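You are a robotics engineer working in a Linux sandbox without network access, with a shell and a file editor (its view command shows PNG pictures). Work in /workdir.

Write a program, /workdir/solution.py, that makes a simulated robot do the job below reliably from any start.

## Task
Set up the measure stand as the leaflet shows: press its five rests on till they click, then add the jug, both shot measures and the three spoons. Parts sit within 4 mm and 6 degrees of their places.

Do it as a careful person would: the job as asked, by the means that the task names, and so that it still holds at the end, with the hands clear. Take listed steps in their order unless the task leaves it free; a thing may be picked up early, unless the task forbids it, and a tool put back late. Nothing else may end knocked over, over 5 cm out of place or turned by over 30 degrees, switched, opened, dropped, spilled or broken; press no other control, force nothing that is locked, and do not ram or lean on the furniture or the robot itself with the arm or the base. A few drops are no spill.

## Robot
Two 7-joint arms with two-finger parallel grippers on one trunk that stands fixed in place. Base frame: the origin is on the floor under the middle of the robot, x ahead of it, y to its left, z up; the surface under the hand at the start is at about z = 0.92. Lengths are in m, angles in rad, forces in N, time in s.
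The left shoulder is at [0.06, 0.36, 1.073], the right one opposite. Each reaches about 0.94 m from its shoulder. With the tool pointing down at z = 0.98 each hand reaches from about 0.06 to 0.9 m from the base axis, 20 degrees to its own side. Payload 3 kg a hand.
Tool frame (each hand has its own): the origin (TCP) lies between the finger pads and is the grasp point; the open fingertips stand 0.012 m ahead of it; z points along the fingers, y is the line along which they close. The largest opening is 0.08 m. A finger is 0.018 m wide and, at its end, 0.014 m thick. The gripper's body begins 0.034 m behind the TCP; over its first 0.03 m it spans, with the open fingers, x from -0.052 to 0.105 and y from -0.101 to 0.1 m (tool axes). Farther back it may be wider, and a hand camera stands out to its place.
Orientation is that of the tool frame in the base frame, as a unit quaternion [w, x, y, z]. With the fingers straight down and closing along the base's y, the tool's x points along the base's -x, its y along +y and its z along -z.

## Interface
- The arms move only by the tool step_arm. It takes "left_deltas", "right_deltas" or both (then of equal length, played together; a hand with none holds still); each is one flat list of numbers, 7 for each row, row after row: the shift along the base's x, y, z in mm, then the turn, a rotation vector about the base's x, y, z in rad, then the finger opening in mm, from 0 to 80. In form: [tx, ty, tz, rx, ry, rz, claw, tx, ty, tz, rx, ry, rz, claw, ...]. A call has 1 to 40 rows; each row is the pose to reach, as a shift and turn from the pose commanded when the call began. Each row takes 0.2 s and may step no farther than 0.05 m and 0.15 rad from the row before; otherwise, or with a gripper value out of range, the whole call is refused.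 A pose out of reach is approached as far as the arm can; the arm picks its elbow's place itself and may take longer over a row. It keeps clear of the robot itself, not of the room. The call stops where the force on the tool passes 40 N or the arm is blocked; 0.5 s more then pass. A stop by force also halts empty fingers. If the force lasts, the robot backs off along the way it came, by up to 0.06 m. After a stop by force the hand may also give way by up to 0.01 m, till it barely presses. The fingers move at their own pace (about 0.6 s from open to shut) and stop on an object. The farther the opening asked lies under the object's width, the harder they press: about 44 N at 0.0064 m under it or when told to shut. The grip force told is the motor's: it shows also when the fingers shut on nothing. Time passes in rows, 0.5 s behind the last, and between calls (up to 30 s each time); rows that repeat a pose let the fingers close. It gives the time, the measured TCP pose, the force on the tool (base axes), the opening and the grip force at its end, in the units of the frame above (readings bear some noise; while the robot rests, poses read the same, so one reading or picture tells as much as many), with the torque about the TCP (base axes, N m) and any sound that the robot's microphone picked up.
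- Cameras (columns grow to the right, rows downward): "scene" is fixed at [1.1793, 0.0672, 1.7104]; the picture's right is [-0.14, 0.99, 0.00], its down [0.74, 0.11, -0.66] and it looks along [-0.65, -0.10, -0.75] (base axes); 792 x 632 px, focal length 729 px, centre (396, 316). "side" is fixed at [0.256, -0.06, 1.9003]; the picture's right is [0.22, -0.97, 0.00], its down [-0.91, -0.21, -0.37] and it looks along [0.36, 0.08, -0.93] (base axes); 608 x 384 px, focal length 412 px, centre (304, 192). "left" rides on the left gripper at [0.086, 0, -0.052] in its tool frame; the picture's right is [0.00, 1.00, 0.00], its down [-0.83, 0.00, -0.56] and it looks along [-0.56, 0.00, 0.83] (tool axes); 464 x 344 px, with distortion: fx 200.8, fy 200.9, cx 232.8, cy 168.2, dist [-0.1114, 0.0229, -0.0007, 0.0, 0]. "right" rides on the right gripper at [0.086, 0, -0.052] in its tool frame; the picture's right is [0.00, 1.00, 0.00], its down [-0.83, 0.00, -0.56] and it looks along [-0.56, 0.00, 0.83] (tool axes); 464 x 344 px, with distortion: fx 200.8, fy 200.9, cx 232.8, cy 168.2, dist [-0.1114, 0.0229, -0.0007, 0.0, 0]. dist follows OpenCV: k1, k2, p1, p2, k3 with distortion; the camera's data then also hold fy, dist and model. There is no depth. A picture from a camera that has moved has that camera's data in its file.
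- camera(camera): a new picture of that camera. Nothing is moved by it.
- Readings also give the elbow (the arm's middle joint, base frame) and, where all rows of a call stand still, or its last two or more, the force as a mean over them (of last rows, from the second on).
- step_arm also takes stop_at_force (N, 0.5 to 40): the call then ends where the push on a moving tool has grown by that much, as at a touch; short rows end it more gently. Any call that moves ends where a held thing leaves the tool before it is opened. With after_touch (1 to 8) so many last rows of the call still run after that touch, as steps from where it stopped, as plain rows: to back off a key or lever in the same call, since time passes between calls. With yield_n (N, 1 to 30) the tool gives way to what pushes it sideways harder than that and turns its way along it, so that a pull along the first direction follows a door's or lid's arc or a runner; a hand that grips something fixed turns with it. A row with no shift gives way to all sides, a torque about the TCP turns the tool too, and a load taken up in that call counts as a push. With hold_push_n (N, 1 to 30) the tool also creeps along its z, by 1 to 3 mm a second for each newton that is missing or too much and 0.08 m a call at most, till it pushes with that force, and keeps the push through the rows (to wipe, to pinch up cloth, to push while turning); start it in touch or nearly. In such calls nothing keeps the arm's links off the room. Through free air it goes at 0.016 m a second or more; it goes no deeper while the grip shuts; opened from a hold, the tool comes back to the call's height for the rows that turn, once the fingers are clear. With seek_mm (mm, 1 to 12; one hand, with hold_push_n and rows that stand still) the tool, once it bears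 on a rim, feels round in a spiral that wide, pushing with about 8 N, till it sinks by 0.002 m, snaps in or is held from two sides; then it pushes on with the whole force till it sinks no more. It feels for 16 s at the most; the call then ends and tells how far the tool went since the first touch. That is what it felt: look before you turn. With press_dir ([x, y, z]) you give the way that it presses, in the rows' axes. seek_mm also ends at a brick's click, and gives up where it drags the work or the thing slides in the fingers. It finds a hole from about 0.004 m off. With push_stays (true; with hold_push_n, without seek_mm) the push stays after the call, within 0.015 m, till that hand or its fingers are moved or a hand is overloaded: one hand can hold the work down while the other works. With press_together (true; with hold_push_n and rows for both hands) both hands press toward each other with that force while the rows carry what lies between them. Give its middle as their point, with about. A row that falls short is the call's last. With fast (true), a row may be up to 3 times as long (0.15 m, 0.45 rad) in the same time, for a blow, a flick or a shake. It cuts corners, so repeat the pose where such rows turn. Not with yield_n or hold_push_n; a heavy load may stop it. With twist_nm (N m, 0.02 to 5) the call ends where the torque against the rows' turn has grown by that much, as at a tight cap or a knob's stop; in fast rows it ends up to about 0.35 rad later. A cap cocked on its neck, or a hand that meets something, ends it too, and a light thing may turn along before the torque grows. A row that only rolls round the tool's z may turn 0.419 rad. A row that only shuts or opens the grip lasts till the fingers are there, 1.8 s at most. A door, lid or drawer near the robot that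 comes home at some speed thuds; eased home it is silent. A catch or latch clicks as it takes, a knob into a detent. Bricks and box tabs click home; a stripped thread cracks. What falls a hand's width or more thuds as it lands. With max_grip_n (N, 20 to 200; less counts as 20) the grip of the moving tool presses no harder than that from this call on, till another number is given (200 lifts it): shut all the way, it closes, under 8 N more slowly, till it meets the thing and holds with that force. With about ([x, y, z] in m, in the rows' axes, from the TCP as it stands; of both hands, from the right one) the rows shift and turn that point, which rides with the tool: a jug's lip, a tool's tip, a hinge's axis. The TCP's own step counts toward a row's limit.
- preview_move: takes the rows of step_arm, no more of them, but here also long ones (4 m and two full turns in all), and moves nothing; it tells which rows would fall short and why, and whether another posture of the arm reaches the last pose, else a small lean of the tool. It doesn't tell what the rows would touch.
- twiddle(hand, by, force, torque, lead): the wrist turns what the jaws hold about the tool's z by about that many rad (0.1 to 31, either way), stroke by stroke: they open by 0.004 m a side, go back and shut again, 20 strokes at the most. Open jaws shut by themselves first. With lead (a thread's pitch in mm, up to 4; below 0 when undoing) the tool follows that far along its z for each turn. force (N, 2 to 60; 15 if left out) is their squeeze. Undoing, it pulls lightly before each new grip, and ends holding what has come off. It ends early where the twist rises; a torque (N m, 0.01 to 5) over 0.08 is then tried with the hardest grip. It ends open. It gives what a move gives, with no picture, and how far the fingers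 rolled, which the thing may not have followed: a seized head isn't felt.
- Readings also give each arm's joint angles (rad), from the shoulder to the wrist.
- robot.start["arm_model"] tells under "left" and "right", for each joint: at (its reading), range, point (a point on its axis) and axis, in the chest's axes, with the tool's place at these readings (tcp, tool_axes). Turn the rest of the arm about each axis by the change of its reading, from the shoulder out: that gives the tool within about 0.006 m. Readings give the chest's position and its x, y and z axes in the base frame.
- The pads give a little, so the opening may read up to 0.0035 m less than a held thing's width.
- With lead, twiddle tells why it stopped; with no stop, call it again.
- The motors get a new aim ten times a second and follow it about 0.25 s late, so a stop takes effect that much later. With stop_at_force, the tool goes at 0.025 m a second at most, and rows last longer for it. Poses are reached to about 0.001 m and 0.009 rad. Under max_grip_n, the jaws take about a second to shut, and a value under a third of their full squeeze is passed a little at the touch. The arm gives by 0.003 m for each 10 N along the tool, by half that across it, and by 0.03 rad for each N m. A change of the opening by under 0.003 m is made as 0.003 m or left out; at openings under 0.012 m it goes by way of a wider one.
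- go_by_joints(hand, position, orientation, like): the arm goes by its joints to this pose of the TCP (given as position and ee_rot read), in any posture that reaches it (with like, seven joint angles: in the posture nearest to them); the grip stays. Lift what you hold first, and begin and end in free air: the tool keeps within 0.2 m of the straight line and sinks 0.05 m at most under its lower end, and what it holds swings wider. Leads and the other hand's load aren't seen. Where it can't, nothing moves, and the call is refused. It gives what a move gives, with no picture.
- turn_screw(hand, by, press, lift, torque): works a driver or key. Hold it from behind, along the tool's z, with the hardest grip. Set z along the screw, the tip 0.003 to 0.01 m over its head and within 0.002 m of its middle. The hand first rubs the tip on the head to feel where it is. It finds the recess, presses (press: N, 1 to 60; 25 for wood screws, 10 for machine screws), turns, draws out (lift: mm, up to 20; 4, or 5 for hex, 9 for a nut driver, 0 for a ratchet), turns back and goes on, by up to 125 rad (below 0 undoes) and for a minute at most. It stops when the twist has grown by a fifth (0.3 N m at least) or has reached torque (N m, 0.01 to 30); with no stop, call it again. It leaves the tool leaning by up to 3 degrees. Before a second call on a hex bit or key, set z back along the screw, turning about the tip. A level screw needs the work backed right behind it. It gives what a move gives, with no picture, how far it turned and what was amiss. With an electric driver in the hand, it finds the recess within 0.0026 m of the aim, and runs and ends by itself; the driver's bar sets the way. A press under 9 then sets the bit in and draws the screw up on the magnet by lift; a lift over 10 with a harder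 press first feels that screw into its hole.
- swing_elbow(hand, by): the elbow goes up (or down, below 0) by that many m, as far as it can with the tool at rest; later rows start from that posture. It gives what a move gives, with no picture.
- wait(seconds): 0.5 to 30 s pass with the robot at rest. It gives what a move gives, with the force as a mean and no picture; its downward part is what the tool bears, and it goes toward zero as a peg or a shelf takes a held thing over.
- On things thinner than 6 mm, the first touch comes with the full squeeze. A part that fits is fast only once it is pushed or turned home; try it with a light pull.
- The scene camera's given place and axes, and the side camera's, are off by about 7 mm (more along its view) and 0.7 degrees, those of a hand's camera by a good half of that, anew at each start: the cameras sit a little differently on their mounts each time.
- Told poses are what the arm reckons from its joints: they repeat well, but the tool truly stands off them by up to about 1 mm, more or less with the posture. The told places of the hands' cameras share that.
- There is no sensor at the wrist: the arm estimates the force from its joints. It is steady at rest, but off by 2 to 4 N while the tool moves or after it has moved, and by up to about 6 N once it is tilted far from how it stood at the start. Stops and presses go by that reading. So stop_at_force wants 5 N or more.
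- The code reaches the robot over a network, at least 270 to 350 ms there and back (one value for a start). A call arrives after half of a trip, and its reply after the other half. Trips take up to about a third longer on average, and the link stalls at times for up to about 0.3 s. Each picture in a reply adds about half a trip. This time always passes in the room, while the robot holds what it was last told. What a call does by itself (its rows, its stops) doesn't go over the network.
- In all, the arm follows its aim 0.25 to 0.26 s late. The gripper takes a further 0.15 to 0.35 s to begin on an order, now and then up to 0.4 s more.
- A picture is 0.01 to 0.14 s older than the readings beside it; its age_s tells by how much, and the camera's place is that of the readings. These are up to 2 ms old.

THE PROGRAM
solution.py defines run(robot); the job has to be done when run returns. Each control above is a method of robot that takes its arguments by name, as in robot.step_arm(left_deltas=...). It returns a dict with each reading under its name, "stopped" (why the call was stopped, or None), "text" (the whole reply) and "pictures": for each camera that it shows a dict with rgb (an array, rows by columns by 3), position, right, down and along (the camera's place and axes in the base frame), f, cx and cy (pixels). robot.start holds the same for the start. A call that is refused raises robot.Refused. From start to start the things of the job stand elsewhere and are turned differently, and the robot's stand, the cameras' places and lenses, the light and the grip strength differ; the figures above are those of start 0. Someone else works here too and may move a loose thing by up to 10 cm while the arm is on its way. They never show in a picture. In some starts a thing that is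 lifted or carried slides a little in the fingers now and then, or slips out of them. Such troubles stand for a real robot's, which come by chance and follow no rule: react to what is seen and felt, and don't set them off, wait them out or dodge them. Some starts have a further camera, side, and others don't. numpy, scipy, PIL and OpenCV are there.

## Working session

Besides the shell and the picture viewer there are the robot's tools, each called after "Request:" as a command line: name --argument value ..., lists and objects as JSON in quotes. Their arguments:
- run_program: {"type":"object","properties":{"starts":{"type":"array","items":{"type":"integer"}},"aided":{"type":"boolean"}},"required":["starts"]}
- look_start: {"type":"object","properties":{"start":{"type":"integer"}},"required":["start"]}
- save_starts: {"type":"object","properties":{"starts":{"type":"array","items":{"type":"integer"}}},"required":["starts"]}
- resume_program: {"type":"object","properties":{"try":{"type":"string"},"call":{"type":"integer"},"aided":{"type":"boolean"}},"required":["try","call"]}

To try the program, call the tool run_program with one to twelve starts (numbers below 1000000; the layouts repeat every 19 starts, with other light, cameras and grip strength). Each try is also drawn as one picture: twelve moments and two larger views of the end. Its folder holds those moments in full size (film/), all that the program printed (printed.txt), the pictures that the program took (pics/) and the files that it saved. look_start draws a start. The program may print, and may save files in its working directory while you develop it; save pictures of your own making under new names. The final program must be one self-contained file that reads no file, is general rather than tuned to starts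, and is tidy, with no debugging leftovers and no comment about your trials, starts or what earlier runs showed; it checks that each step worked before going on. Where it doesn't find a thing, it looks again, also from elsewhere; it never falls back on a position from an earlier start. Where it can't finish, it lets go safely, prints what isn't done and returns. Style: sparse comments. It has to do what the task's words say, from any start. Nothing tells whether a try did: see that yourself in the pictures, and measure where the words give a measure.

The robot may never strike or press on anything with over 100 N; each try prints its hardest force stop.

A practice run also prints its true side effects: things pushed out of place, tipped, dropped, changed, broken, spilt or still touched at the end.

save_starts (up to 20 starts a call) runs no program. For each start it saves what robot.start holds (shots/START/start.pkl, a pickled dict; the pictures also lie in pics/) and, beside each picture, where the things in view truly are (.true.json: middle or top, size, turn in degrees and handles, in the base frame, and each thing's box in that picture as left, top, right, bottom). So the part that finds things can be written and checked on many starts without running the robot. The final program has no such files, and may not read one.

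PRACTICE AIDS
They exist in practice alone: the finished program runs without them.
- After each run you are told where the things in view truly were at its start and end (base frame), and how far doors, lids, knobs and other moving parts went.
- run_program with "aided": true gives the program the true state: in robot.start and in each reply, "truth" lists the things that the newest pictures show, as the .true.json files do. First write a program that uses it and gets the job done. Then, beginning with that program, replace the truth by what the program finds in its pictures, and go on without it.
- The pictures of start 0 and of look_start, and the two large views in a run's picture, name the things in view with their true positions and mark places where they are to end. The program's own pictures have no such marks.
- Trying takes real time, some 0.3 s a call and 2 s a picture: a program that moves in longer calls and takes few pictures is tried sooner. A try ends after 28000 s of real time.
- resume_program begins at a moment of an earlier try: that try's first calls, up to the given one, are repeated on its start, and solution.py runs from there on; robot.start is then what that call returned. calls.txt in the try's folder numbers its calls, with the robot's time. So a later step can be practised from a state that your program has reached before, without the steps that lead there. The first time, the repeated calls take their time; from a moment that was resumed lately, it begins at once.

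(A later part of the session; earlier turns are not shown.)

```bash
cd /workdir && cat src/h_plan.py src/i_bench.py
```

```text
# ---------------------------------------------------------------- planning

@dataclasses.dataclass
class Plan:
    """A hold is the tool's pose in the part's frame. The part is let go at the goal and settles at
    the outcome; with no goal it is only shoved there."""
    cost: float
    part: Part
    arm: Arm
    hold: np.ndarray
    width: float
    opening: float
    goal: np.ndarray
    outcome: np.ndarray
    final: bool = False


def cheapest(plans):
    return sorted(plans, key=lambda plan: plan.cost)


class Planner:
    """Finds ways to bring a part nearer to its place, among the things in a space."""

    def __init__(self, space, stand, arms):
        self.space, self.stand, self.arms = space, stand, arms

    def hindrance(self, arm, poses, gaps, steepest):
        """What speaks against each of these tool poses; infinite where it cannot be taken."""
        lean, twist = tilt_of(poses @ DOWN), np.abs(arm.twist(poses))
        cost = 2 * lean + twist / 4 + 4 * np.maximum(twist - 2.2, 0) + 12 * np.maximum(arm.stretch(poses) - 0.88, 0)
        cost[~arm.reaches(poses) | (lean > steepest * DEG) | (twist > 2.7)] = np.inf
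        cost[self.space.room(arm.wrist(poses)[:, None], 25) < 0.075] = np.inf
        failures = sum((np.linalg.norm((poses - bad)[:, :3, 3], axis=1) < 0.012)
                       & (np.linalg.norm((poses - bad)[:, :3, :3], axis=(1, 2)) < 0.3) for bad in arm.shunned)
        cost += np.where(failures < 3, 1.5 * failures, np.inf)
        fingers = np.vstack([finger_points(gap) for gap in gaps])
        for points, steps in ((fingers, ((2, 1.6, 1), (1, 1.4, 2), (0, 1.2, np.inf))),
                              (BODY, ((4, 5, 1), (2, 3, np.inf)))):
            doubtful = np.flatnonzero(np.isfinite(cost))
            for margin, room, penalty in steps:
                if len(doubtful):
                    doubtful = doubtful[self.space.room_at(poses[doubtful], points, margin) < room * MM]
                    cost[doubtful] += penalty
        return cost

    def picks(self, part, pose, exact=False):
        """The ways to take hold of a part, as plans without a goal, best first."""
        found = []
        for grips in part.grips(pose[2, :3]):
            if exact and not grips.exact:
                continue
            for arm, penalty in self.arms:
                costs = self.hindrance(arm, pose @ grips.poses, (grips.width, grips.opening), 45) + grips.costs + penalty
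                free = np.flatnonzero(costs < np.inf)
                found += [Plan(costs[i], part, arm, grips.poses[i], grips.width, grips.opening, None, pose)
                          for i in free[part.clear_of_palm(grips.poses[free])]]
        return cheapest(found)

    def best_goals(self, picks, goals_for, steepest, final):
        """The best plan for each of the best few outcomes; on the table, one for each spot and sixth of a turn."""
        found, wanted = {}, 1 if final else 5
        for plan in picks[:600]:
            if len(found) >= wanted and plan.cost > cheapest(found.values())[wanted - 1].cost:
                break
            for goals, outcomes, extra in goals_for(plan.hold):
                costs = plan.cost + extra + self.hindrance(plan.arm, goals @ plan.hold, (plan.width, plan.opening), steepest)
                for i in np.flatnonzero(costs < np.inf):
                    kind = 0 if final else i // 4
                    if kind not in found or costs[i] < found[kind].cost:
                        found[kind] = dataclasses.replace(plan, cost=costs[i], goal=goals[i], outcome=outcomes[i], final=final)
        return cheapest(found.values())

    def finals(self, part, pose):
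        """Transfers straight to the part's place."""
        goals = self.stand @ part.place @ np.array(part.likenesses())

        def goals_for(hold):
            yield goals, goals, np.abs(yaw_of(goals @ hold @ DOWN)) / 2

        return self.best_goals(self.picks(part, pose, True), goals_for, 22 if part.clicks else 35, True)

    def free_spots(self, part, pose):
        """Roomy spots on the table near the part, which both hands reach if possible."""
        free = cv2.distanceTransform((self.space.heights == 0).astype(np.uint8), cv2.DIST_L2, 5) * CELL
        spots = apply(self.stand, [(x, y, 0) for x in np.arange(-0.36, -0.1, 0.02) for y in np.arange(-0.3, 0.45, 0.02)])
        room = free[tuple(((spots[:, :2] - AREA[0]) / CELL).astype(int).T)] - min(part.shape.radius, 0.1)
        cost = np.linalg.norm(spots - part.middle(pose), axis=1) * 6 + np.maximum(0.09 - room, 0) * 60
        for arm, _ in self.arms:
            reach = np.linalg.norm((spots - arm.shoulder)[:, :2], axis=1)
            cost += np.maximum(reach - 0.68, 0) * 20 + np.maximum(0.4 - reach, 0) * 30
        cost[room < 0.02] = np.inf
        chosen = []
        for i in np.argsort(cost):
            if cost[i] < np.inf and len(chosen) < 3 and all(np.linalg.norm(spots[i] - s) > 0.07 for s in chosen):
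                chosen.append(spots[i])
        return chosen

    def to_table(self, part, pose, picks, up, basin):
        """Transfers to a free spot, where the part settles with this direction of it up."""
        spots = self.free_spots(part, pose)
        if not spots:
            return []
        level = swing(pose[:3, :3] @ up, Z) @ pose
        leans = np.unique(np.minimum(np.array([0, 0.5, 0.85, 1]) * basin, np.arccos(np.clip(up @ pose[2, :3], -1, 1))))
        yaws = wrap(np.arange(24) * np.pi / 12)
        places = np.array([shift(spot) @ turn(Z * yaw) for spot in spots for yaw in yaws])
        extra = np.array([rank + abs(yaw) / 3 for rank in range(len(spots)) for yaw in yaws])
        outcomes = places @ part.laid(level, part.shape.middle)

        def goals_for(hold):
            axis = unit(np.cross((level @ hold)[:3, 2], -Z))
            options = []
            for lean in leans:
                rest = part.laid(turn(axis * lean) @ level, part.shape.middle)
                tool, tilt = rest @ hold, tilt_of(rest @ hold @ DOWN)
                drop = max(0.004 - apply(tool, BODY)[:, 2].min(), 0)
                if tilt < 74 * DEG and drop < 0.001 + 0.025 * (lean > 1):
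                    options.append((2 * tilt + 5 * lean ** 2 + 100 * drop, lean, drop, shift(Z * drop) @ rest))
            for _, lean, drop, rest in sorted(options, key=first)[:2]:
                yield places @ rest, outcomes, extra + 5 * lean ** 2 + 100 * drop

        return self.best_goals(picks, goals_for, 75, False)

    def stand_ups(self, part, pose, picks=None):
        return self.to_table(part, pose, picks or self.picks(part, pose), part.lies[0][2, :3], part.basins[0])

    def lay_downs(self, part, pose, picks=None):
        """Transfers to a free spot that leave a part which is not upright on its nearest side."""
        if pose[2, 2] > 0.8:
            return []
        ups = [pose[2, :3] * part.sides]
        if np.linalg.norm(ups[0]) < 0.3:
            ups = [way * part.sides for way in (X, -X, Y, -Y, -Z) if way @ part.sides]
        picks = picks or self.picks(part, pose)
        return cheapest(plan for up in ups for plan in self.to_table(part, pose, picks, unit(up), part.basins[1]))

    def moves(self, part, pose, picks=None):
        return self.stand_ups(part, pose, picks) or self.lay_downs(part, pose, picks)

    def shoves(self, part, pose):
        """Pushes with one finger that bring the part clear of what it lies against."""
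        found, points, middle = [], apply(pose, part.skin), part.middle(pose)
        points[:, 2] += max(TABLE - points[:, 2].min(), 0)
        for angle in np.arange(24) * np.pi / 12:
            way, side = turn(Z * angle)[:3, :2].T
            along = (points - middle) @ way
            opening = np.ptp(along) + 0.008
            if opening > 0.08 or min(self.space.room(points + way * d, 0) for d in (0.006, 0.015, 0.025)) < -0.003:
                continue
            after = self.picks(part, shift(way * 0.02) @ pose)[:1]
            for then, (arm, penalty), aside, flip in itertools.product(after, self.arms, (0, 0.006, -0.006), (1, -1)):
                centre = middle + way * (along.min() + along.max()) / 2 + side * aside
                path = np.array([tool_pose(centre + way * d, angle + flip * np.pi / 2) for d in np.arange(5) * 0.006])
                room = min(self.space.room_at(path, finger_points(opening), 1).min() - 0.002,
                           self.space.room_at(path, BODY, 3).min() - 0.004)
                start = shift(-Z * room) @ path[0]
                overlap = points[:, 2].max() - (start[2, 3] - 0.012)
                if overlap > 0.004 and arm.reaches(start) and abs(arm.twist(start)) < 2.5:
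                    cost = penalty + abs(arm.twist(start)) / 4 + 50 * abs(aside) + 60 * opening - 200 * min(overlap, 0.01)
                    found.append(Plan(then.cost + cost, part, arm, inv(pose) @ start, opening, opening, None, then.outcome))
        return cheapest(found)

    def plan(self, part):
        """The most direct step that is known to lead on, or None."""
        for plan in self.finals(part, part.pose):
            return plan
        for step, onward in ((self.stand_ups, self.finals), (self.lay_downs, self.stand_ups)):
            for plan in step(part, part.pose)[:14]:
                if onward(part, plan.outcome):
                    return plan
        return None

    def detour(self, part):
        """Any step that brings the part into the open, or None."""
        return next(iter(self.moves(part, part.pose) or self.shoves(part, part.pose)), None)


# ---------------------------------------------------------------- looking

CLOSE_SIGHTS = np.array([(0.04, 0.045, 0.075), (0.04, -0.045, 0.075), (-0.03, 0, 0.075)])
STAND_SIGHTS = [tool_pose((-0.07, 0, 0.15), yaw) for yaw in (-1.3, 0, 1.3)] + [
    tool_pose((-0.03, 0.07, 0.11), 0, -0.35), tool_pose((-0.03, -0.05, 0.12), 0, 0, -0.3)]


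class Bench:
    """What is known of the counter, and the moves and looks that keep it up to date."""

    def __init__(self, robot):
        self.rig = Rig(robot)
        self.arms = list(self.rig.arms.values())
        self.parts = make_parts()
        self.anchor = self.stand = self.board = None
        self.stand_lost, self.moves = False, 0

    def known(self, *without):
        return [part for part in self.parts if part not in without and part.pose is not None]

    def furniture(self, stand=STAND_BULK, board=BOARD.bulk):
        placed = ((self.stand, stand), (self.board, board))
        return [apply(pose, solid) for pose, solids in placed if pose is not None for solid in solids]

    def solids(self, *without):
        return [solid for part in self.known(*without) for solid in part.solids()]

    def ground(self):
        return Space(self.anchor, self.furniture(STAND_BULK[:1], BOARD.solids))

    def space(self, *without):
        return Space(self.anchor, self.furniture() + self.solids(*without))

    def travel(self, arm, goal, space, opening=0.08, load=None):
        way = space.route(arm, arm.pose, goal, load)
        stopped = distance(arm.pose, way[0])[0] > 2 * MM and arm.move(way[0], speed=0.025)["stopped"]
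        if not stopped:
            arm.opening = opening
            stopped = arm.move(*way[1:], way[-1], goal)["stopped"]
        gone, turned = distance(arm.pose, goal)
        if stopped or gone > 0.01 or turned > 0.1:
            raise Trouble(stopped or f"the {arm.hand} arm fell short")

    def park(self, arm):
        if distance(arm.pose, arm.parking)[0] < 0.03:
            return
        if self.anchor is None:
            arm.move(arm.parking)
        else:
            self.travel(arm, arm.parking, self.space())

    def get_ready(self, arm, limit=1.4):
        """Parks the other arm; unwinds this one if its upper arm has rolled over."""
        self.park(next(other for other in self.arms if other is not arm))
        if abs(arm.reading("joint angles")[2]) > limit:
            self.park(arm)
            arm.unwind()

    def views_from(self, arm, poses):
        self.get_ready(arm)
        space, views = self.space(), []
        for pose in poses:
            try:
                self.travel(arm, space.above(pose), space)
            except Trouble as trouble:
                print(f"On the way to a viewpoint: {trouble}")
            views.append(self.rig.look(arm.hand))
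        return views

    def vantage(self, arm, point, sights, lean=0.0):
        """Tool poses at these offsets from a point, leant as far as the arm's reach asks; or None."""
        space, bearing = self.space(), np.arctan2(*(point - arm.shoulder)[1::-1])
        for yaw, pitch in ((0, lean), (0, 0), (bearing, -0.2), (bearing, -0.4), (bearing, -0.6), (bearing, 0.3)):
            poses = [space.above(shift(point) @ turn(Z * yaw) @ turn(Y * pitch) @ shift(sight) @ DOWN) for sight in sights]
            if arm.reaches(np.array(poses)).all():
                return poses
        return None

    def close_views(self, arm, point, scale):
        poses = self.vantage(arm, point, CLOSE_SIGHTS * scale + np.array([-0.086, 0, 0.052]) * (scale - 1))
        return self.views_from(arm, poses) if poses else []

    def unhidden(self, views, part):
        """The views less what taller parts in front of this one cover."""
        top = apply(part.pose, part.shape.corners)[:, 2].max()
        taller = [solid for solid in self.solids(part) if solid[:, 2].max() > top + 0.012]

        def nearer(eye):
            return [s for s in taller if np.linalg.norm(s.mean(0) - eye) < np.linalg.norm(part.middle() - eye)]

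        return [view.without(nearer(view.pose[:3, 3])) for view in views]

    def nearest_arm(self, point):
        return min(self.arms, key=lambda arm: np.linalg.norm(point - arm.shoulder + Y * 0.05))

    def stand_views(self, arm):
        poses = [self.stand @ shift(Y * 0.03 * arm.side) @ sight for sight in STAND_SIGHTS]
        for pose in poses:
            while arm.stretch(pose) > 0.93:
                pose[:2, 3] += 0.01 * unit(arm.shoulder - pose[:3, 3])[:2]
        return self.views_from(arm, poses)

    def find_stand(self, arm, calibrate=False):
        self.get_ready(arm)
        for x, y in ((0.55, 0.08 * arm.side), (0.55, -0.1 * arm.side), (0.45, 0), (0.6, 0.2 * arm.side)):
            overview, settled = tool_pose([x, y, 1.18], 0, 0.1), self.anchor is not None
            if settled:
                views = self.views_from(arm, [overview])
            else:
                arm.move(overview)
                views = [self.rig.look(arm.hand)]
            rough = find_slab(STAND, "walnut", views)
            if rough is None:
                continue
            self.move_stand(rough)
            self.anchor = self.anchor if settled else rough
            views += self.stand_views(arm)
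            score, stand = fit_stand([view.without(self.solids()) for view in views], calibrate)
            if score > (0.6 if calibrate else 0.4):
                self.move_stand(stand)
                self.anchor, self.stand_lost = self.anchor if settled else stand, False
                return
            if calibrate:
                self.rig.mounts[arm.hand] = np.eye(4)
            self.anchor = self.anchor if settled else None
        raise Trouble("the stand is not to be seen")

    def move_stand(self, stand):
        for part in self.parts:
            if part.done:
                part.pose = stand @ inv(self.stand) @ part.pose
        self.stand = stand

    def follow_stand(self, views):
        """Refits the stand, which slides easily; tells whether it is still there."""
        views = [view.without(self.solids()) for view in views]
        stand = fit(STAND, self.stand, views, spread((0.15, 0.15, 0.7), (2, 2, 0.7)), (7, 5, 3, 2, 1.5, 1.5), "dark")
        self.stand_lost = agreement(STAND, stand, views) < 0.35
        if not self.stand_lost:
            self.move_stand(stand)
        return not self.stand_lost

    def follow_board(self, views):
        if self.board is not None:
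            outline, views = Shape(BOARD.solids, colour="beech"), [view.without(self.solids()) for view in views]
            board = fit(outline, self.board, views, spread((0.05, 0.05, 1), (2, 2, 0.2)), (6, 4, 3), "beech")
            if agreement(outline, board, views) > 0.35:
                self.board = board

    def survey(self, spots):
        """Views of these spots from high up."""
        views = []
        for arm in sorted(self.arms, key=lambda arm: -distance(arm.pose, arm.parking)[0]):
            poses = [self.vantage(arm, spot, [(0.02, 0, 0.19)], 0.15) for spot in spots if self.nearest_arm(spot) is arm]
            poses, tour = [pose[0] for pose in poses if pose], [arm.pose]
            while poses:
                tour.append(poses.pop(int(np.argmin([distance(tour[-1], pose)[0] for pose in poses]))))
            if tour[1:]:
                views += self.views_from(arm, tour[1:])
        return views

    def overlaps(self, part, pose):
        """Whether a part at this pose would lie in something else."""
        return np.mean(self.space(part).room(apply(pose, part.skin)[:, None], 0) < -4 * MM) > 0.35

    def search(self, views, sure):
        """Gives missing parts the poses that fit the views best; those under sure get a close look."""
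        ground, sightings = self.ground(), {}
        missing = [part for part in self.parts if part.pose is None and views]
        for part in missing:
            if part.name not in sightings:
                sightings[part.name] = part.sightings(views, ground)
        ranked = [(score + part.distinctness, score, part, pose) for part in missing for score, pose in sightings[part.name]]
        for _, score, part, pose in sorted(ranked, key=first, reverse=True):
            if part.pose is None and score > 0.25 and not self.overlaps(part, pose):
                part.pose = pose
                if score < sure:
                    self.examine(part, self.nearest_arm(part.middle()), candidate=True)

    def spots(self, rows, start=-0.29):
        return [apply(self.anchor, [x, y, 0]) for x in rows for y in np.arange(start, 0.64, 0.14)]

    def take_stock(self):
        views = self.survey(self.spots((-0.19, 0.03)))
        self.board = find_slab(BOARD, "beech", views)
        self.search(views, 0.45)

    def rummage(self, part, spot):
        """Looks for a fallen part any way up, also on top of other things."""
        arm = self.nearest_arm(spot)
        outlines = [(STAND, self.stand), *((other.shape, other.pose) for other in self.known())]
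        views = [view.without([], outlines) for view in self.close_views(arm, spot + Z * 0.02, 1.3)]
        if views:
            guess = shift(spot - part.middle(part.last_pose)) @ part.last_pose
            score, pose = part.tumbled(guess, views, self.space(), 0.05)
            if score > 0.3:
                part.pose = pose
                self.examine(part, arm, candidate=True)

    def find_missing(self, part):
        """Looks round where the part was last, then over the whole counter."""
        if part.last_pose is not None:
            spot = np.array([*part.middle(part.last_pose)[:2], TABLE])
            part.fell |= self.on_stand(spot) or part.searches > 0
            spot[:2] += np.random.uniform(-0.03, 0.03, 2) * min(part.searches, 1)
            self.search(self.survey(list(spot + circle(65, 0, n=4))), 1)
            if part.pose is None and part.fell:
                self.rummage(part, spot)
        if part.pose is None:
            views = self.survey(self.spots((-0.33, -0.17, 0), np.random.uniform(-0.5, -0.36)))
            if self.follow_stand(views):
                self.search(views, 1)
        part.searches = part.searches + 1 if part.pose is None else 0

    def lose(self, part):
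        part.last_pose, part.pose, part.seen_by, part.done = part.pose, None, None, False

    def on_stand(self, point):
        return bool(np.abs(apply(inv(self.stand), point)[:2] / (0.1, 0.2)).max() < 1)

    def examine(self, part, arm, candidate=False):
        """Looks at a part from close by; it counts as missing if it is not there."""
        scale = np.clip(part.shape.radius / 0.045, 1, 1.6) if part.shape.radius > 0.06 else 1.1
        views = self.close_views(arm, part.middle(), scale)
        score, pose = part.locate(self.unhidden(views, part), self.ground(), self.space(part)) if views else (0, None)
        if score >= part.least:
            part.pose, part.seen_by, part.checked = pose, arm, self.moves
            if self.on_stand(part.middle()):
                self.follow_stand(views)
            elif part.clicks:
                self.follow_board(views)
            if not candidate:
                self.follow_neighbours(part, views)
        elif candidate:
            part.pose = None
        else:
            self.lose(part)

    def follow_neighbours(self, part, views):
        for other in self.known(part):
            if other.done and other.clicks:
                continue
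            showing = [view for view in self.unhidden(views, other) if other.shows_in(view, 0.7)]
            if len(showing) > 1 and other.done:
                self.recheck(other, showing, 0.2, 2.2)
            elif len(showing) > 1:
                score, pose = other.refine(other.pose, showing)
                if score > other.least and other.seen_by is None:
                    other.pose = pose
                elif score < 0.15:
                    self.lose(other)

    def recheck(self, part, views, least, allowance):
        """Takes a placed part up again if it no longer seems to be in its place."""
        if part.checked < self.moves:
            score, pose = part.refine(part.pose, views)
            if score < least or not part.in_place(pose, self.stand, allowance):
                part.done, part.seen_by = False, None
```

```bash
cd /workdir && cat src/j_job.py; echo ------; cat dev/dbg.py dev/drop.py dev/flip.py dev/lg.sh dev/p.py
```

```text
# ---------------------------------------------------------------- handling

class Job(Bench):
    def planner(self, part, *without):
        """The arm that has just looked at the part is preferred."""
        arms = [(arm, 1.5 * (part.seen_by not in (None, arm))) for arm in self.arms]
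        return Planner(self.space(part, *without), self.stand, arms)

    def choose(self, part):
        """The next step for a part, or for a neighbour that is in its way."""
        def remoteness(other):
            return np.linalg.norm(apply(other.pose, other.skin) - part.middle(), axis=1).min() - other.middle()[2]

        loose = sorted((other for other in self.known(part) if not (other.done and other.clicks)), key=remoteness)
        loose = loose[:3] + [other for other in loose[3:] if other.done]
        for step in (Planner.plan, Planner.detour):
            plan = step(self.planner(part), part)
            for others in [[other] for other in loose] + [loose]:
                if plan is None and step(self.planner(part, *others), part):
                    plan = next((move for other in others for move in self.planner(other).moves(other, other.pose)), None)
            if plan:
                return plan
        part.seen_by = None
        for arm in self.arms:
            arm.shunned.clear()
        raise Trouble("there is no room to take hold of it")

    def check_reach(self, plan):
        part, arm = plan.part, plan.arm
        grasp = part.pose @ plan.hold
        space = self.space()
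        way = space.route(arm, arm.pose, space.above(grasp, 0.035))
        legs = [[*way[:-1:4], way[-1], grasp]]
        if plan.goal is not None:
            space, load, seat = self.space(part), part.load(plan.hold, plan.width), plan.goal @ plan.hold
            way = space.route(arm, grasp, space.above(seat, 0.012, load), load)
            legs.append([*legs[0], *way[:-1:4], way[-1], seat])
        for leg in legs:
            if not arm.can_follow(leg):
                if abs(arm.reading("joint angles")[2]) < 0.7:
                    arm.shunned += [leg[-1]] * 3
                self.get_ready(arm, 0.7)
                raise Trouble(f"the {arm.hand} arm cannot go that way")

    def approach(self, plan):
        """Brings the open fingers down round the part, if it is still where it was seen."""
        part, arm = plan.part, plan.arm
        grasp, space = part.pose @ plan.hold, self.space()
        hover = space.above(grasp, 0.035)
        part.seen_by, part.done = None, False
        self.travel(arm, hover, space, plan.opening)
        if part.seems_gone(*self.unhidden([self.rig.look(arm.hand)], part)):
            arm.shunned.append(grasp)
            raise Trouble("it is not where it was")
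        self.moves += 1
        arm.settle(hover)
        arm.touch(shift(Z * 0.008) @ grasp, 8)
        if distance(arm.pose, grasp)[0] < 0.011:
            arm.settle(shift(Z * 0.008) @ grasp)
            if arm.touch(grasp, 8) < 2.5 * MM:
                return arm.settle(grasp)
        arm.shunned.append(grasp)
        arm.move(hover, speed=0.02)
        raise Trouble("the fingers met something on the way down")

    def withdraw(self, arm, opening):
        arm.set_fingers(opening)
        arm.move(self.space().above(arm.pose, 0.02), speed=0.015)

    def shove(self, plan):
        part, arm = plan.part, plan.arm
        way = unit(part.middle(plan.outcome) - part.middle())
        self.approach(plan)
        arm.touch(shift(way * 0.024) @ arm.pose, 8)
        part.pose = plan.outcome
        arm.move(shift(-way * 0.002) @ arm.pose)
        self.withdraw(arm, plan.opening)

    def transfer(self, plan):
        part, arm = plan.part, plan.arm
        self.approach(plan)
        arm.set_fingers(0)
        if arm.empty or not plan.width - 4 * MM < arm.gap < max(plan.width + 4 * MM, plan.opening - 9 * MM):
            arm.shunned.append(arm.pose)
            self.withdraw(arm, plan.opening)
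            raise Trouble("the fingers missed it")
        arm.loaded = True
        try:
            self.deliver(plan)
        except Trouble:
            part.fell = True
            self.put_aside(plan)
            raise
        finally:
            self.withdraw(arm, max(plan.opening, arm.gap + 0.006))

    def carry(self, plan):
        """Brings the held part over its goal."""
        part, arm = plan.part, plan.arm
        space, load = self.space(part), part.load(plan.hold, plan.width)
        self.travel(arm, space.above(plan.goal @ plan.hold, 0.012, load), space, 0, load)

    def check_hold(self, plan):
        """Makes sure that the part sits in the fingers as it was taken; gives the view."""
        part, view = plan.part, self.rig.look(plan.arm.hand)
        part.pose = view.tool @ inv(plan.hold)
        pose = part.slid(view) if part.slides < 3 else None
        if pose is not None:
            plan.hold = inv(pose) @ view.tool
            part.slides += 1
            raise Trouble("it slid in the fingers")
        return view

    def deliver(self, plan):
        part, arm = plan.part, plan.arm
        self.carry(plan)
        view = self.check_hold(plan)
        if plan.final:
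            place = inv(self.stand) @ plan.goal
            if not self.follow_stand([view]):
                raise Trouble("the stand is not where it was")
            plan.goal = plan.outcome = self.stand @ place
        seat = plan.goal @ plan.hold
        over = at_height(seat, arm.pose[2, 3])
        arm.move(over)
        arm.settle(over)
        if plan.final and part.clicks:
            self.press(plan, seat)
            part.done = True
        elif self.set_down(arm, seat) > 6 * MM and plan.final and part.name in RINGS:
            self.check_hold(plan)
            arm.push(8, seek_mm=4)
            arm.relax()
        part.pose = plan.outcome
        part.fell &= not plan.final

    def press(self, plan, seat):
        """Feels for the peg where the rest does not slide onto it, then pushes till it clicks."""
        arm, rig = plan.arm, self.rig
        rig.clicked = False
        for _ in range(2):
            short = arm.touch(seat, 7)
            if short > 4 * MM and not rig.clicked:
                self.check_hold(plan)
                if short > 0.013:
                    plan.hold = inv(plan.goal) @ shift(Z * (short - 0.004)) @ seat
                    raise Trouble("it touched down too soon")
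                arm.push(12)
            if arm.pose[2, 3] > seat[2, 3] + 4 * MM and not rig.clicked:
                arm.push(30, seek_mm=4)
            if not rig.clicked:
                arm.push(30)
            arm.relax()
            if not rig.clicked:
                arm.move(*[shift(-Z * 0.018) @ arm.pose] * 3, arm.pose, speed=0.004, stop_at_force=36)
                arm.relax()
            if rig.clicked:
                return
            over = at_height(seat, arm.pose[2, 3] + 0.014)
            arm.move(at_height(arm.pose, over[2, 3]), over)
            arm.settle(over)
        raise Trouble("it did not click")

    @staticmethod
    def set_down(arm, seat):
        return arm.touch(shift(-Z * 1.5 * MM) @ seat, 6)

    def put_aside(self, plan):
        """Sets a part that cannot go on down on the table; one that has fallen is lost."""
        part, arm = plan.part, plan.arm
        part.pose = arm.pose @ inv(plan.hold)
        if not arm.loaded:
            return self.lose(part)
        planner, held = self.planner(part), [plan]
        asides = planner.moves(part, part.pose, held) or planner.to_table(part, part.pose, held, part.pose[2, :3], 0)
        try:
            for aside in asides[:1]:
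                self.carry(aside)
                self.set_down(arm, aside.goal @ plan.hold)
                part.pose = aside.outcome
                return
        except Trouble as trouble:
            print(f"While putting the {part.name} aside: {trouble}")
        part.pose = arm.pose @ inv(plan.hold)
        lowering = shift(Z * (TABLE - apply(part.pose, part.skin)[:, 2].min()))
        self.lose(part)
        if arm.loaded:
            self.set_down(arm, lowering @ arm.pose)

    def advance(self, part):
        """Does the next thing that the part needs."""
        unsought = [other for other in self.parts if other.pose is None and not other.searches]
        if self.stand_lost:
            self.find_stand(self.nearest_arm(self.stand[:3, 3]))
        elif unsought or part.pose is None:
            self.find_missing([*unsought, part][0])
        elif part.seen_by is None:
            plan = not self.on_stand(part.middle()) and self.planner(part).plan(part)
            self.examine(part, plan.arm if plan else self.nearest_arm(part.middle()))
        elif not part.clicks and part.in_place(part.pose, self.stand):
            part.done = True
        else:
            plan = self.choose(part)
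            if plan.part.seen_by is not plan.arm:
                return self.examine(plan.part, plan.arm)
            self.get_ready(plan.arm)
            self.check_reach(plan)
            if plan.goal is None:
                return self.shove(plan)
            self.transfer(plan)
            if plan.final and not part.done:
                self.examine(part, plan.arm)

    def inspect(self):
        arm = self.nearest_arm(self.stand[:3, 3])
        views = self.stand_views(arm)
        if not self.follow_stand(views):
            self.find_stand(arm)
            views = self.stand_views(arm)
        for part in self.parts:
            if not part.clicks:
                self.recheck(part, nearest_views(self.unhidden(views, part), part.middle(), 4), 0.35, 1.1)

    def work(self):
        for arm in self.arms:
            self.find_stand(arm, calibrate=True)
        self.take_stock()
        inspected = None
        while True:
            part = next((part for part in self.parts if not part.done), None)
            if part is None and inspected == self.moves:
                return
            if part is None:
                inspected = self.moves
                self.inspect()
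                continue
            part.steps += 1
            if part.searches > 3 or part.steps > 60:
                raise Trouble(f"the {part.name} " + ("is not to be found" if part.pose is None else "will not go in its place"))
            try:
                self.advance(part)
            except Trouble as trouble:
                print(f"The {part.name}: {trouble}")
            if part.done:
                for arm in self.arms:
                    arm.shunned.clear()


def run(robot):
    job = Job(robot)
    try:
        job.work()
    except Trouble as trouble:
        print(f"Stopped: {trouble}")
    for arm in job.arms:
        try:
            job.park(arm)
        except Trouble as trouble:
            print(f"While clearing the {arm.hand} hand: {trouble}")
    left = [part.name for part in job.parts if not part.done]
    print("Not done: " + ", ".join(left) if left else "The stand is set up.")
------

import pickle as _pk, time as _time, functools as _ft, traceback as _tb
_CAP=2100; _SHOTS=[]; _J=[None]; _TAG=['']; _T0=_time.time()
_TN={'fork rest':'brass fork rest','handle rest':'notched handle rest','small cup':'small spoon cup','large cup':'large spoon cup','tablespoon':'measuring tablespoon','teaspoon':'measuring teaspoon','bar spoon':'bar spoon','single measure':'single shot measure','double measure':'double shot measure','jug':'measuring jug'}
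_LOG=open('log.txt','w')
def L(*a):
    print('%4.0f'%_J[0].rig.reply['time'],*a,file=_LOG,flush=True)
_print=print
def print(*a,**k):
    _print(*a,**k)
    if not k: _print('!!!!',*a,file=_LOG,flush=True)
def ps(T): return 'None' if T is None else '(%.1f %.1f %.1f y%.1f t%.1f)'%(*(T[:3,3]*1000),yaw_of(T)/DEG,tilt_of(T)/DEG)
def rel(T): return None if T is None else inv(_J[0].stand)@T
_cam=[None]
def _look(self,hand):
    arm=self.arms[hand]; r=self.robot.camera(camera=hand); picture=r['pictures'][hand]; _cam[0]=r.get('truth')
    v=View(picture,hand,arm.pose,arm.gap,self.mounts); v.idx=len(_SHOTS); J=_J[0]
    d=dict(picture); d['rgb']=cv2.imencode('.png',np.ascontiguousarray(d['rgb']))[1]
    _SHOTS.append(dict(d,hand=hand,tcp=v.tool[:3,3].copy(),R=v.tool[:3,:3].copy(),gap=v.gap,mounts={k:m.copy() for k,m in self.mounts.items()},tag=_TAG[0],truth=_cam[0],stand=J.stand,board=J.board,anchor=J.anchor,parts=[(p.pose,p.done) for p in J.parts]))
    return v
Rig.look=_look
def terr(part,pose=None):
    pose=part.pose if pose is None else pose
    if not _cam[0] or pose is None: return ''
    c=[t for t in _cam[0] if t['name']==_TN[part.name]]
    if not c: return 'notruth'
    t=min(c,key=lambda t:np.linalg.norm(part.middle(pose)-t['centre']))
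    return 'err%s ty%s tt%s'%(np.round((part.middle(pose)-t['centre'])*1000).astype(int).tolist(),t['yaw'],t['tilt'])
def _wrap(cls,name,before=None,after=None,tag=False):
    f=getattr(cls,name)
    @_ft.wraps(f)
    def g(self,*a,**k):
        old=_TAG[0]
        if tag: _TAG[0]=name+(':'+(a[0].part.name if hasattr(a[0],'part') else a[0].name) if a and (hasattr(a[0],'part') or hasattr(a[0],'name')) else '')
        c=before(self,*a,**k) if before else None
        try: r=f(self,*a,**k)
        finally: _TAG[0]=old
        if after: after(self,r,c,*a,**k)
        return r
    setattr(cls,name,g)
_ji=Job.__init__
def _jinit(self,robot): _ji(self,robot); _J[0]=self
Job.__init__=_jinit
def _call(self,r,c,name,**k):
    if r['time']>_CAP: raise RuntimeError('time cap')
    hand='left' if 'left_deltas' in k else 'right'; a=self.arms[hand]
    if r.get('stopped') or r.get('heard') or 'hold_push_n' in k:
        L('    .',hand[0],{x:y for x,y in k.items() if 'deltas' not in x and x!='press_dir'},ps(rel(a.pose@DOWN)),'F',r[hand+'_force'],(r['stopped'] or '').split(': ',1)[-1][:70],r.get('heard') or '',[v for x,v in r.items() if 'went' in x] or '')
_wrap(Rig,'call',None,_call)
_wrap(Bench,'find_stand',None,lambda s,r,c,arm,**k:L('stand',arm.hand,ps(s.stand),'%.2f'%_SC[-1][1],np.round(offset(np.eye(4),s.rig.mounts[arm.hand])*1000,1)),True)
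_wrap(Bench,'take_stock',None,None,True)
_wrap(Bench,'find_missing',lambda s,w:L('MISSING',w.name,[p.name for p in s.parts if p.pose is None]),None,True)
_wrap(Bench,'search',None,lambda s,r,c,*a:L('search #%d'%len(_SHOTS),'board',ps(rel(s.board)),' '.join(p.name[:2]+'?'*(p.pose is None) for p in s.parts if not p.done)))
_SC=[]
_ag=agreement
def agreement(shape,pose,views):
    a=_ag(shape,pose,views); _SC.append((shape,a)); return a
def _best(shape): return max([a for s,a in _SC if s is shape] or [-1])
def _ast(s,p):
    if p.pose is None: return ''
    a=p.astray(p.pose,s.stand); return 'astray %.1f %.1f'%(a[0]*1000,a[1]/DEG) if a[0]<.03 else ''
def _exa(s,r,c,part,arm,**k):
    L('examine'+'?'*bool(k),part.name,arm.hand[0],'#%d'%len(_SHOTS),'%.2f'%_best(part.shape),ps(rel(part.pose)),terr(part),_ast(s,part))
_wrap(Bench,'examine',lambda *a,**k:_SC.clear(),_exa,True)
_wrap(Bench,'lose',lambda s,p:L('LOSE',p.name,'%.2f'%_best(p.shape)))
_wrap(Bench,'follow_stand',lambda s,v:(s.stand,_SC.__len__()),lambda s,r,c,v:L('  stand #%d'%len(_SHOTS),r,'%.2f'%_SC[-1][1],ps(inv(c[0])@s.stand)))
def _pl(s,plan):
    g=plan.part.pose@plan.hold
    if plan.goal is None: L('SHOVE',plan.part.name,plan.arm.hand[0],ps(rel(g@DOWN)),np.round((plan.outcome-plan.part.pose)[:2,3]*1000)); return
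    L('FINAL' if plan.final else 'MOVE',plan.part.name,plan.arm.hand[0],'c%.1f'%plan.cost,ps(rel(g@DOWN)),'->',ps(rel(plan.goal@plan.hold@DOWN)),'w%.0f/%.0f'%(plan.width*1000,plan.opening*1000),'r%.0f'%(distance(plan.goal,plan.outcome)[1]/DEG))
_wrap(Job,'transfer',_pl,None,True); _wrap(Job,'shove',_pl,None,True)
_wrap(Job,'approach',None,None,True); _wrap(Job,'check_hold',None,None,True)
_wrap(Job,'put_aside',lambda s,p:L('ASIDE' if p.arm.loaded else 'FELL',p.part.name,ps(rel(p.arm.pose@inv(p.hold)))))
_wrap(Arm,'unwind',lambda a:L('UNWIND',a.hand,a.reading('joint angles').round(1)),lambda a,r,c:L('  ->',a.reading('joint angles').round(1)))
_wrap(Part,'tumbled',lambda *a:_time.process_time(),lambda p,r,c,g,v,sp,rad:L('  tumbled',p.name,'#%d'%len(_SHOTS),rad,'%.2f'%r[0],ps(rel(r[1])),terr(p,r[1]),'%.0fs'%(_time.process_time()-c)))
_wrap(Bench,'recheck',None,lambda s,r,c,p,v,*a:p.done or L('  DOUBT',p.name,'%.2f'%_SC[-1][1],a))
_wrap(Part,'seems_gone',None,lambda p,r,c,v:L('  hover #%d'%len(_SHOTS),'GONE' if r else '','%.2f'%_SC[-1][1],terr(p)) if r or _SC[-1][1]<0.3 else None)
def _held(p,r,c,v):
    a=[x[1] for x in _SC[c:]]; e=terr(p)
    if r is not None or (e[:3]=='err' and max(map(abs,eval(e[3:e.index(']')+1])))>3): L('  held #%d'%len(_SHOTS),'gap %.1f'%(v.gap*1000),'%.2f/%.2f'%(a[0],max(a[1:])),e,'SLID t%.0f '%(tilt_of(r)/DEG)+terr(p,r) if r is not None else '')
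_wrap(Part,'slid',lambda p,v:len(_SC),_held)
_sd=Job.set_down
def _setd(arm,seat):
    r=_sd(arm,seat)
    if r>0.004: L('  down',np.round((arm.pose-seat)[:3,3]*1000,1))
    return r
Job.set_down=staticmethod(_setd)
_wrap(Job,'press',None,lambda s,r,c,pl,seat:L('  pressed',np.round((pl.arm.pose-seat)[:3,3]*1000,1),pl.arm.reading('force')[2]))
def _insp(s,r,c):
    L('inspect #%d'%len(_SHOTS),' | '.join('%s %s %.2f'%(p.name[:3],'ok' if p.done else 'NO',_best(p.shape)) for p in s.parts if not p.clicks))
_wrap(Job,'inspect',lambda *a,**k:_SC.clear(),_insp,True)
_cf=Arm.can_follow
def _canf(self,w):
    r=_cf(self,w)
    if not r:
        try: L('  PREVIEW',self.hand,ps(rel(w[-1]@DOWN)),len(self.path(w,0.2,0.6)),[l for l in self.rig.robot.preview_move(**self.rows(self.path(w,0.2,0.6)))['text'].split('\n') if not l.startswith(('left_','right_','chest','time'))])
        except Exception as e: L('  PREVIEW refused',e)
    return r
Arm.can_follow=_canf
_run=run
def run(robot):
    try: _run(robot)
    except Exception: print(_tb.format_exc()[-900:])
    finally:
        L('end real %.0f cpu %.0f pics %d'%(_time.time()-_T0,_time.process_time(),len(_SHOTS))); _pk.dump(_SHOTS,open('shots.pkl','wb'))

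_DROPPED={}; _RNG=np.random.default_rng(int(_time.time()*1e6)%2**32); _PDROP=0.6; _CAP=2600
_carry=Job.carry; _rows=Arm.rows; _AT=[None]
def _rows2(self,poses):
    out=_rows(self,poses); r=list(out.values())[0]
    if _AT[0] is not None and self.loaded:
        n=len(r)//7; k=_AT[0]
        if k<n-1 or n>3 and k<n:
            r+=r[-7:]*4
            for i in range(k,k+3): r[7*i+6]=min(self.gap*1000+7,80)
            _AT[0]=None; L('DROP injected')
        else: _AT[0]=max(k-n,0)
    return out
Arm.rows=_rows2
def _carry2(self,plan):
    part=plan.part
    if plan.final and part not in _DROPPED and part.name in _WHICH:
        _DROPPED[part]=1
        if _RNG.random()<_PDROP:
            arm=plan.arm; space,load=self.space(part),part.load(plan.hold,plan.width)
            way=space.route(arm,arm.pose,space.above(plan.goal@plan.hold,0.012,load),load)
            _AT[0]=int(_RNG.uniform(0.15,1)*len(arm.path(way)))
    try: _carry(self,plan)
    finally: _AT[0]=None
Job.carry=_carry2
_WHICH=set(_TN)-{'jug'}

def _tr(part):
    c=[t for t in _cam[0] if t['name']==_TN[part.name]]
    return min(c,key=lambda t:np.linalg.norm(part.middle()-t['centre'])) if c else None
def _lo(self,pose,views):
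    t=_tr(self); L('  SENSE',self.name,'#%d'%len(_SHOTS),t and t['tilt']); return t is None or t['tilt']<90
Part.looks_open=_lo
_ts=Job.take_stock
def _flips(job):
    _ts(job)
    if _RNG.random()>0.4: L('MODE drop'); return
    global _PDROP; _PDROP=0; L('MODE flip')
    for k in [(8,3),(9,4),(8,4),(3,9)][_RNG.integers(4)]:
        part=job.parts[k]
        try:
            for up,basin in ((X,part.basins[1]),(-Z,part.basins[0])):
                for _ in range(3):
                    pl=job.planner(part); plan=pl.to_table(part,part.pose,pl.picks(part,part.pose),up,basin)
                    if not plan: raise Trouble('no flip plan')
                    if part.seen_by is plan[0].arm: break
                    job.examine(part,plan[0].arm)
                job.get_ready(plan[0].arm); job.transfer(plan[0]); part.fell=True
            job.examine(part,plan[0].arm)
        except Exception as e: L('FLIP failed',repr(e))
    bar=job.parts[7]; place=bar.place; bar.place=place@turn(Y*20*DEG); tr=Job.transfer
    def _t(self,plan):
        tr(self,plan)
        if plan.part is bar and plan.final: bar.place=place; Job.transfer=tr
    Job.transfer=_t
Job.take_stock=_flips
#!/bin/bash
# lg.sh RUN FROM TO : compact log between sim times
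awk -v a=${2:-0} -v b=${3:-9999} '{ if ($1+0>0) t=$1+0; if (t>=a && t<=b) print }' /workdir/runs/$1*/log.txt | grep -v "^ *[0-9]* *stand #[0-9]* True" | sed -e "s/the force on the tool changed by as much as was asked.*/TOUCH/; s/it sank and bears again, or is held from two sides; the commanded pose/SANK/; s/'hold_push_n'/hp/; s/'stop_at_force'/sf/; s/'seek_mm'/seek/; s/; the commanded pose is now the measured one//; s/examine/ex/" | cut -c1-${W:-150}
import sys; sys.path.insert(0,'/workdir/dev')
from dv import *
ims=[]
for a in sys.argv[1:]:
    run,idx=a.split(':')
    for i in idx.split(','):
        im=dec([shots(run)[int(i)-1]])[0]['rgb'].copy(); cv2.putText(im,run[-2:]+'#'+i,(5,20),0,0.6,(255,0,255),2); ims.append(im)
grid(ims,min(len(ims),4 if len(ims)>6 else 3),'/workdir/v/a.png',1)
```

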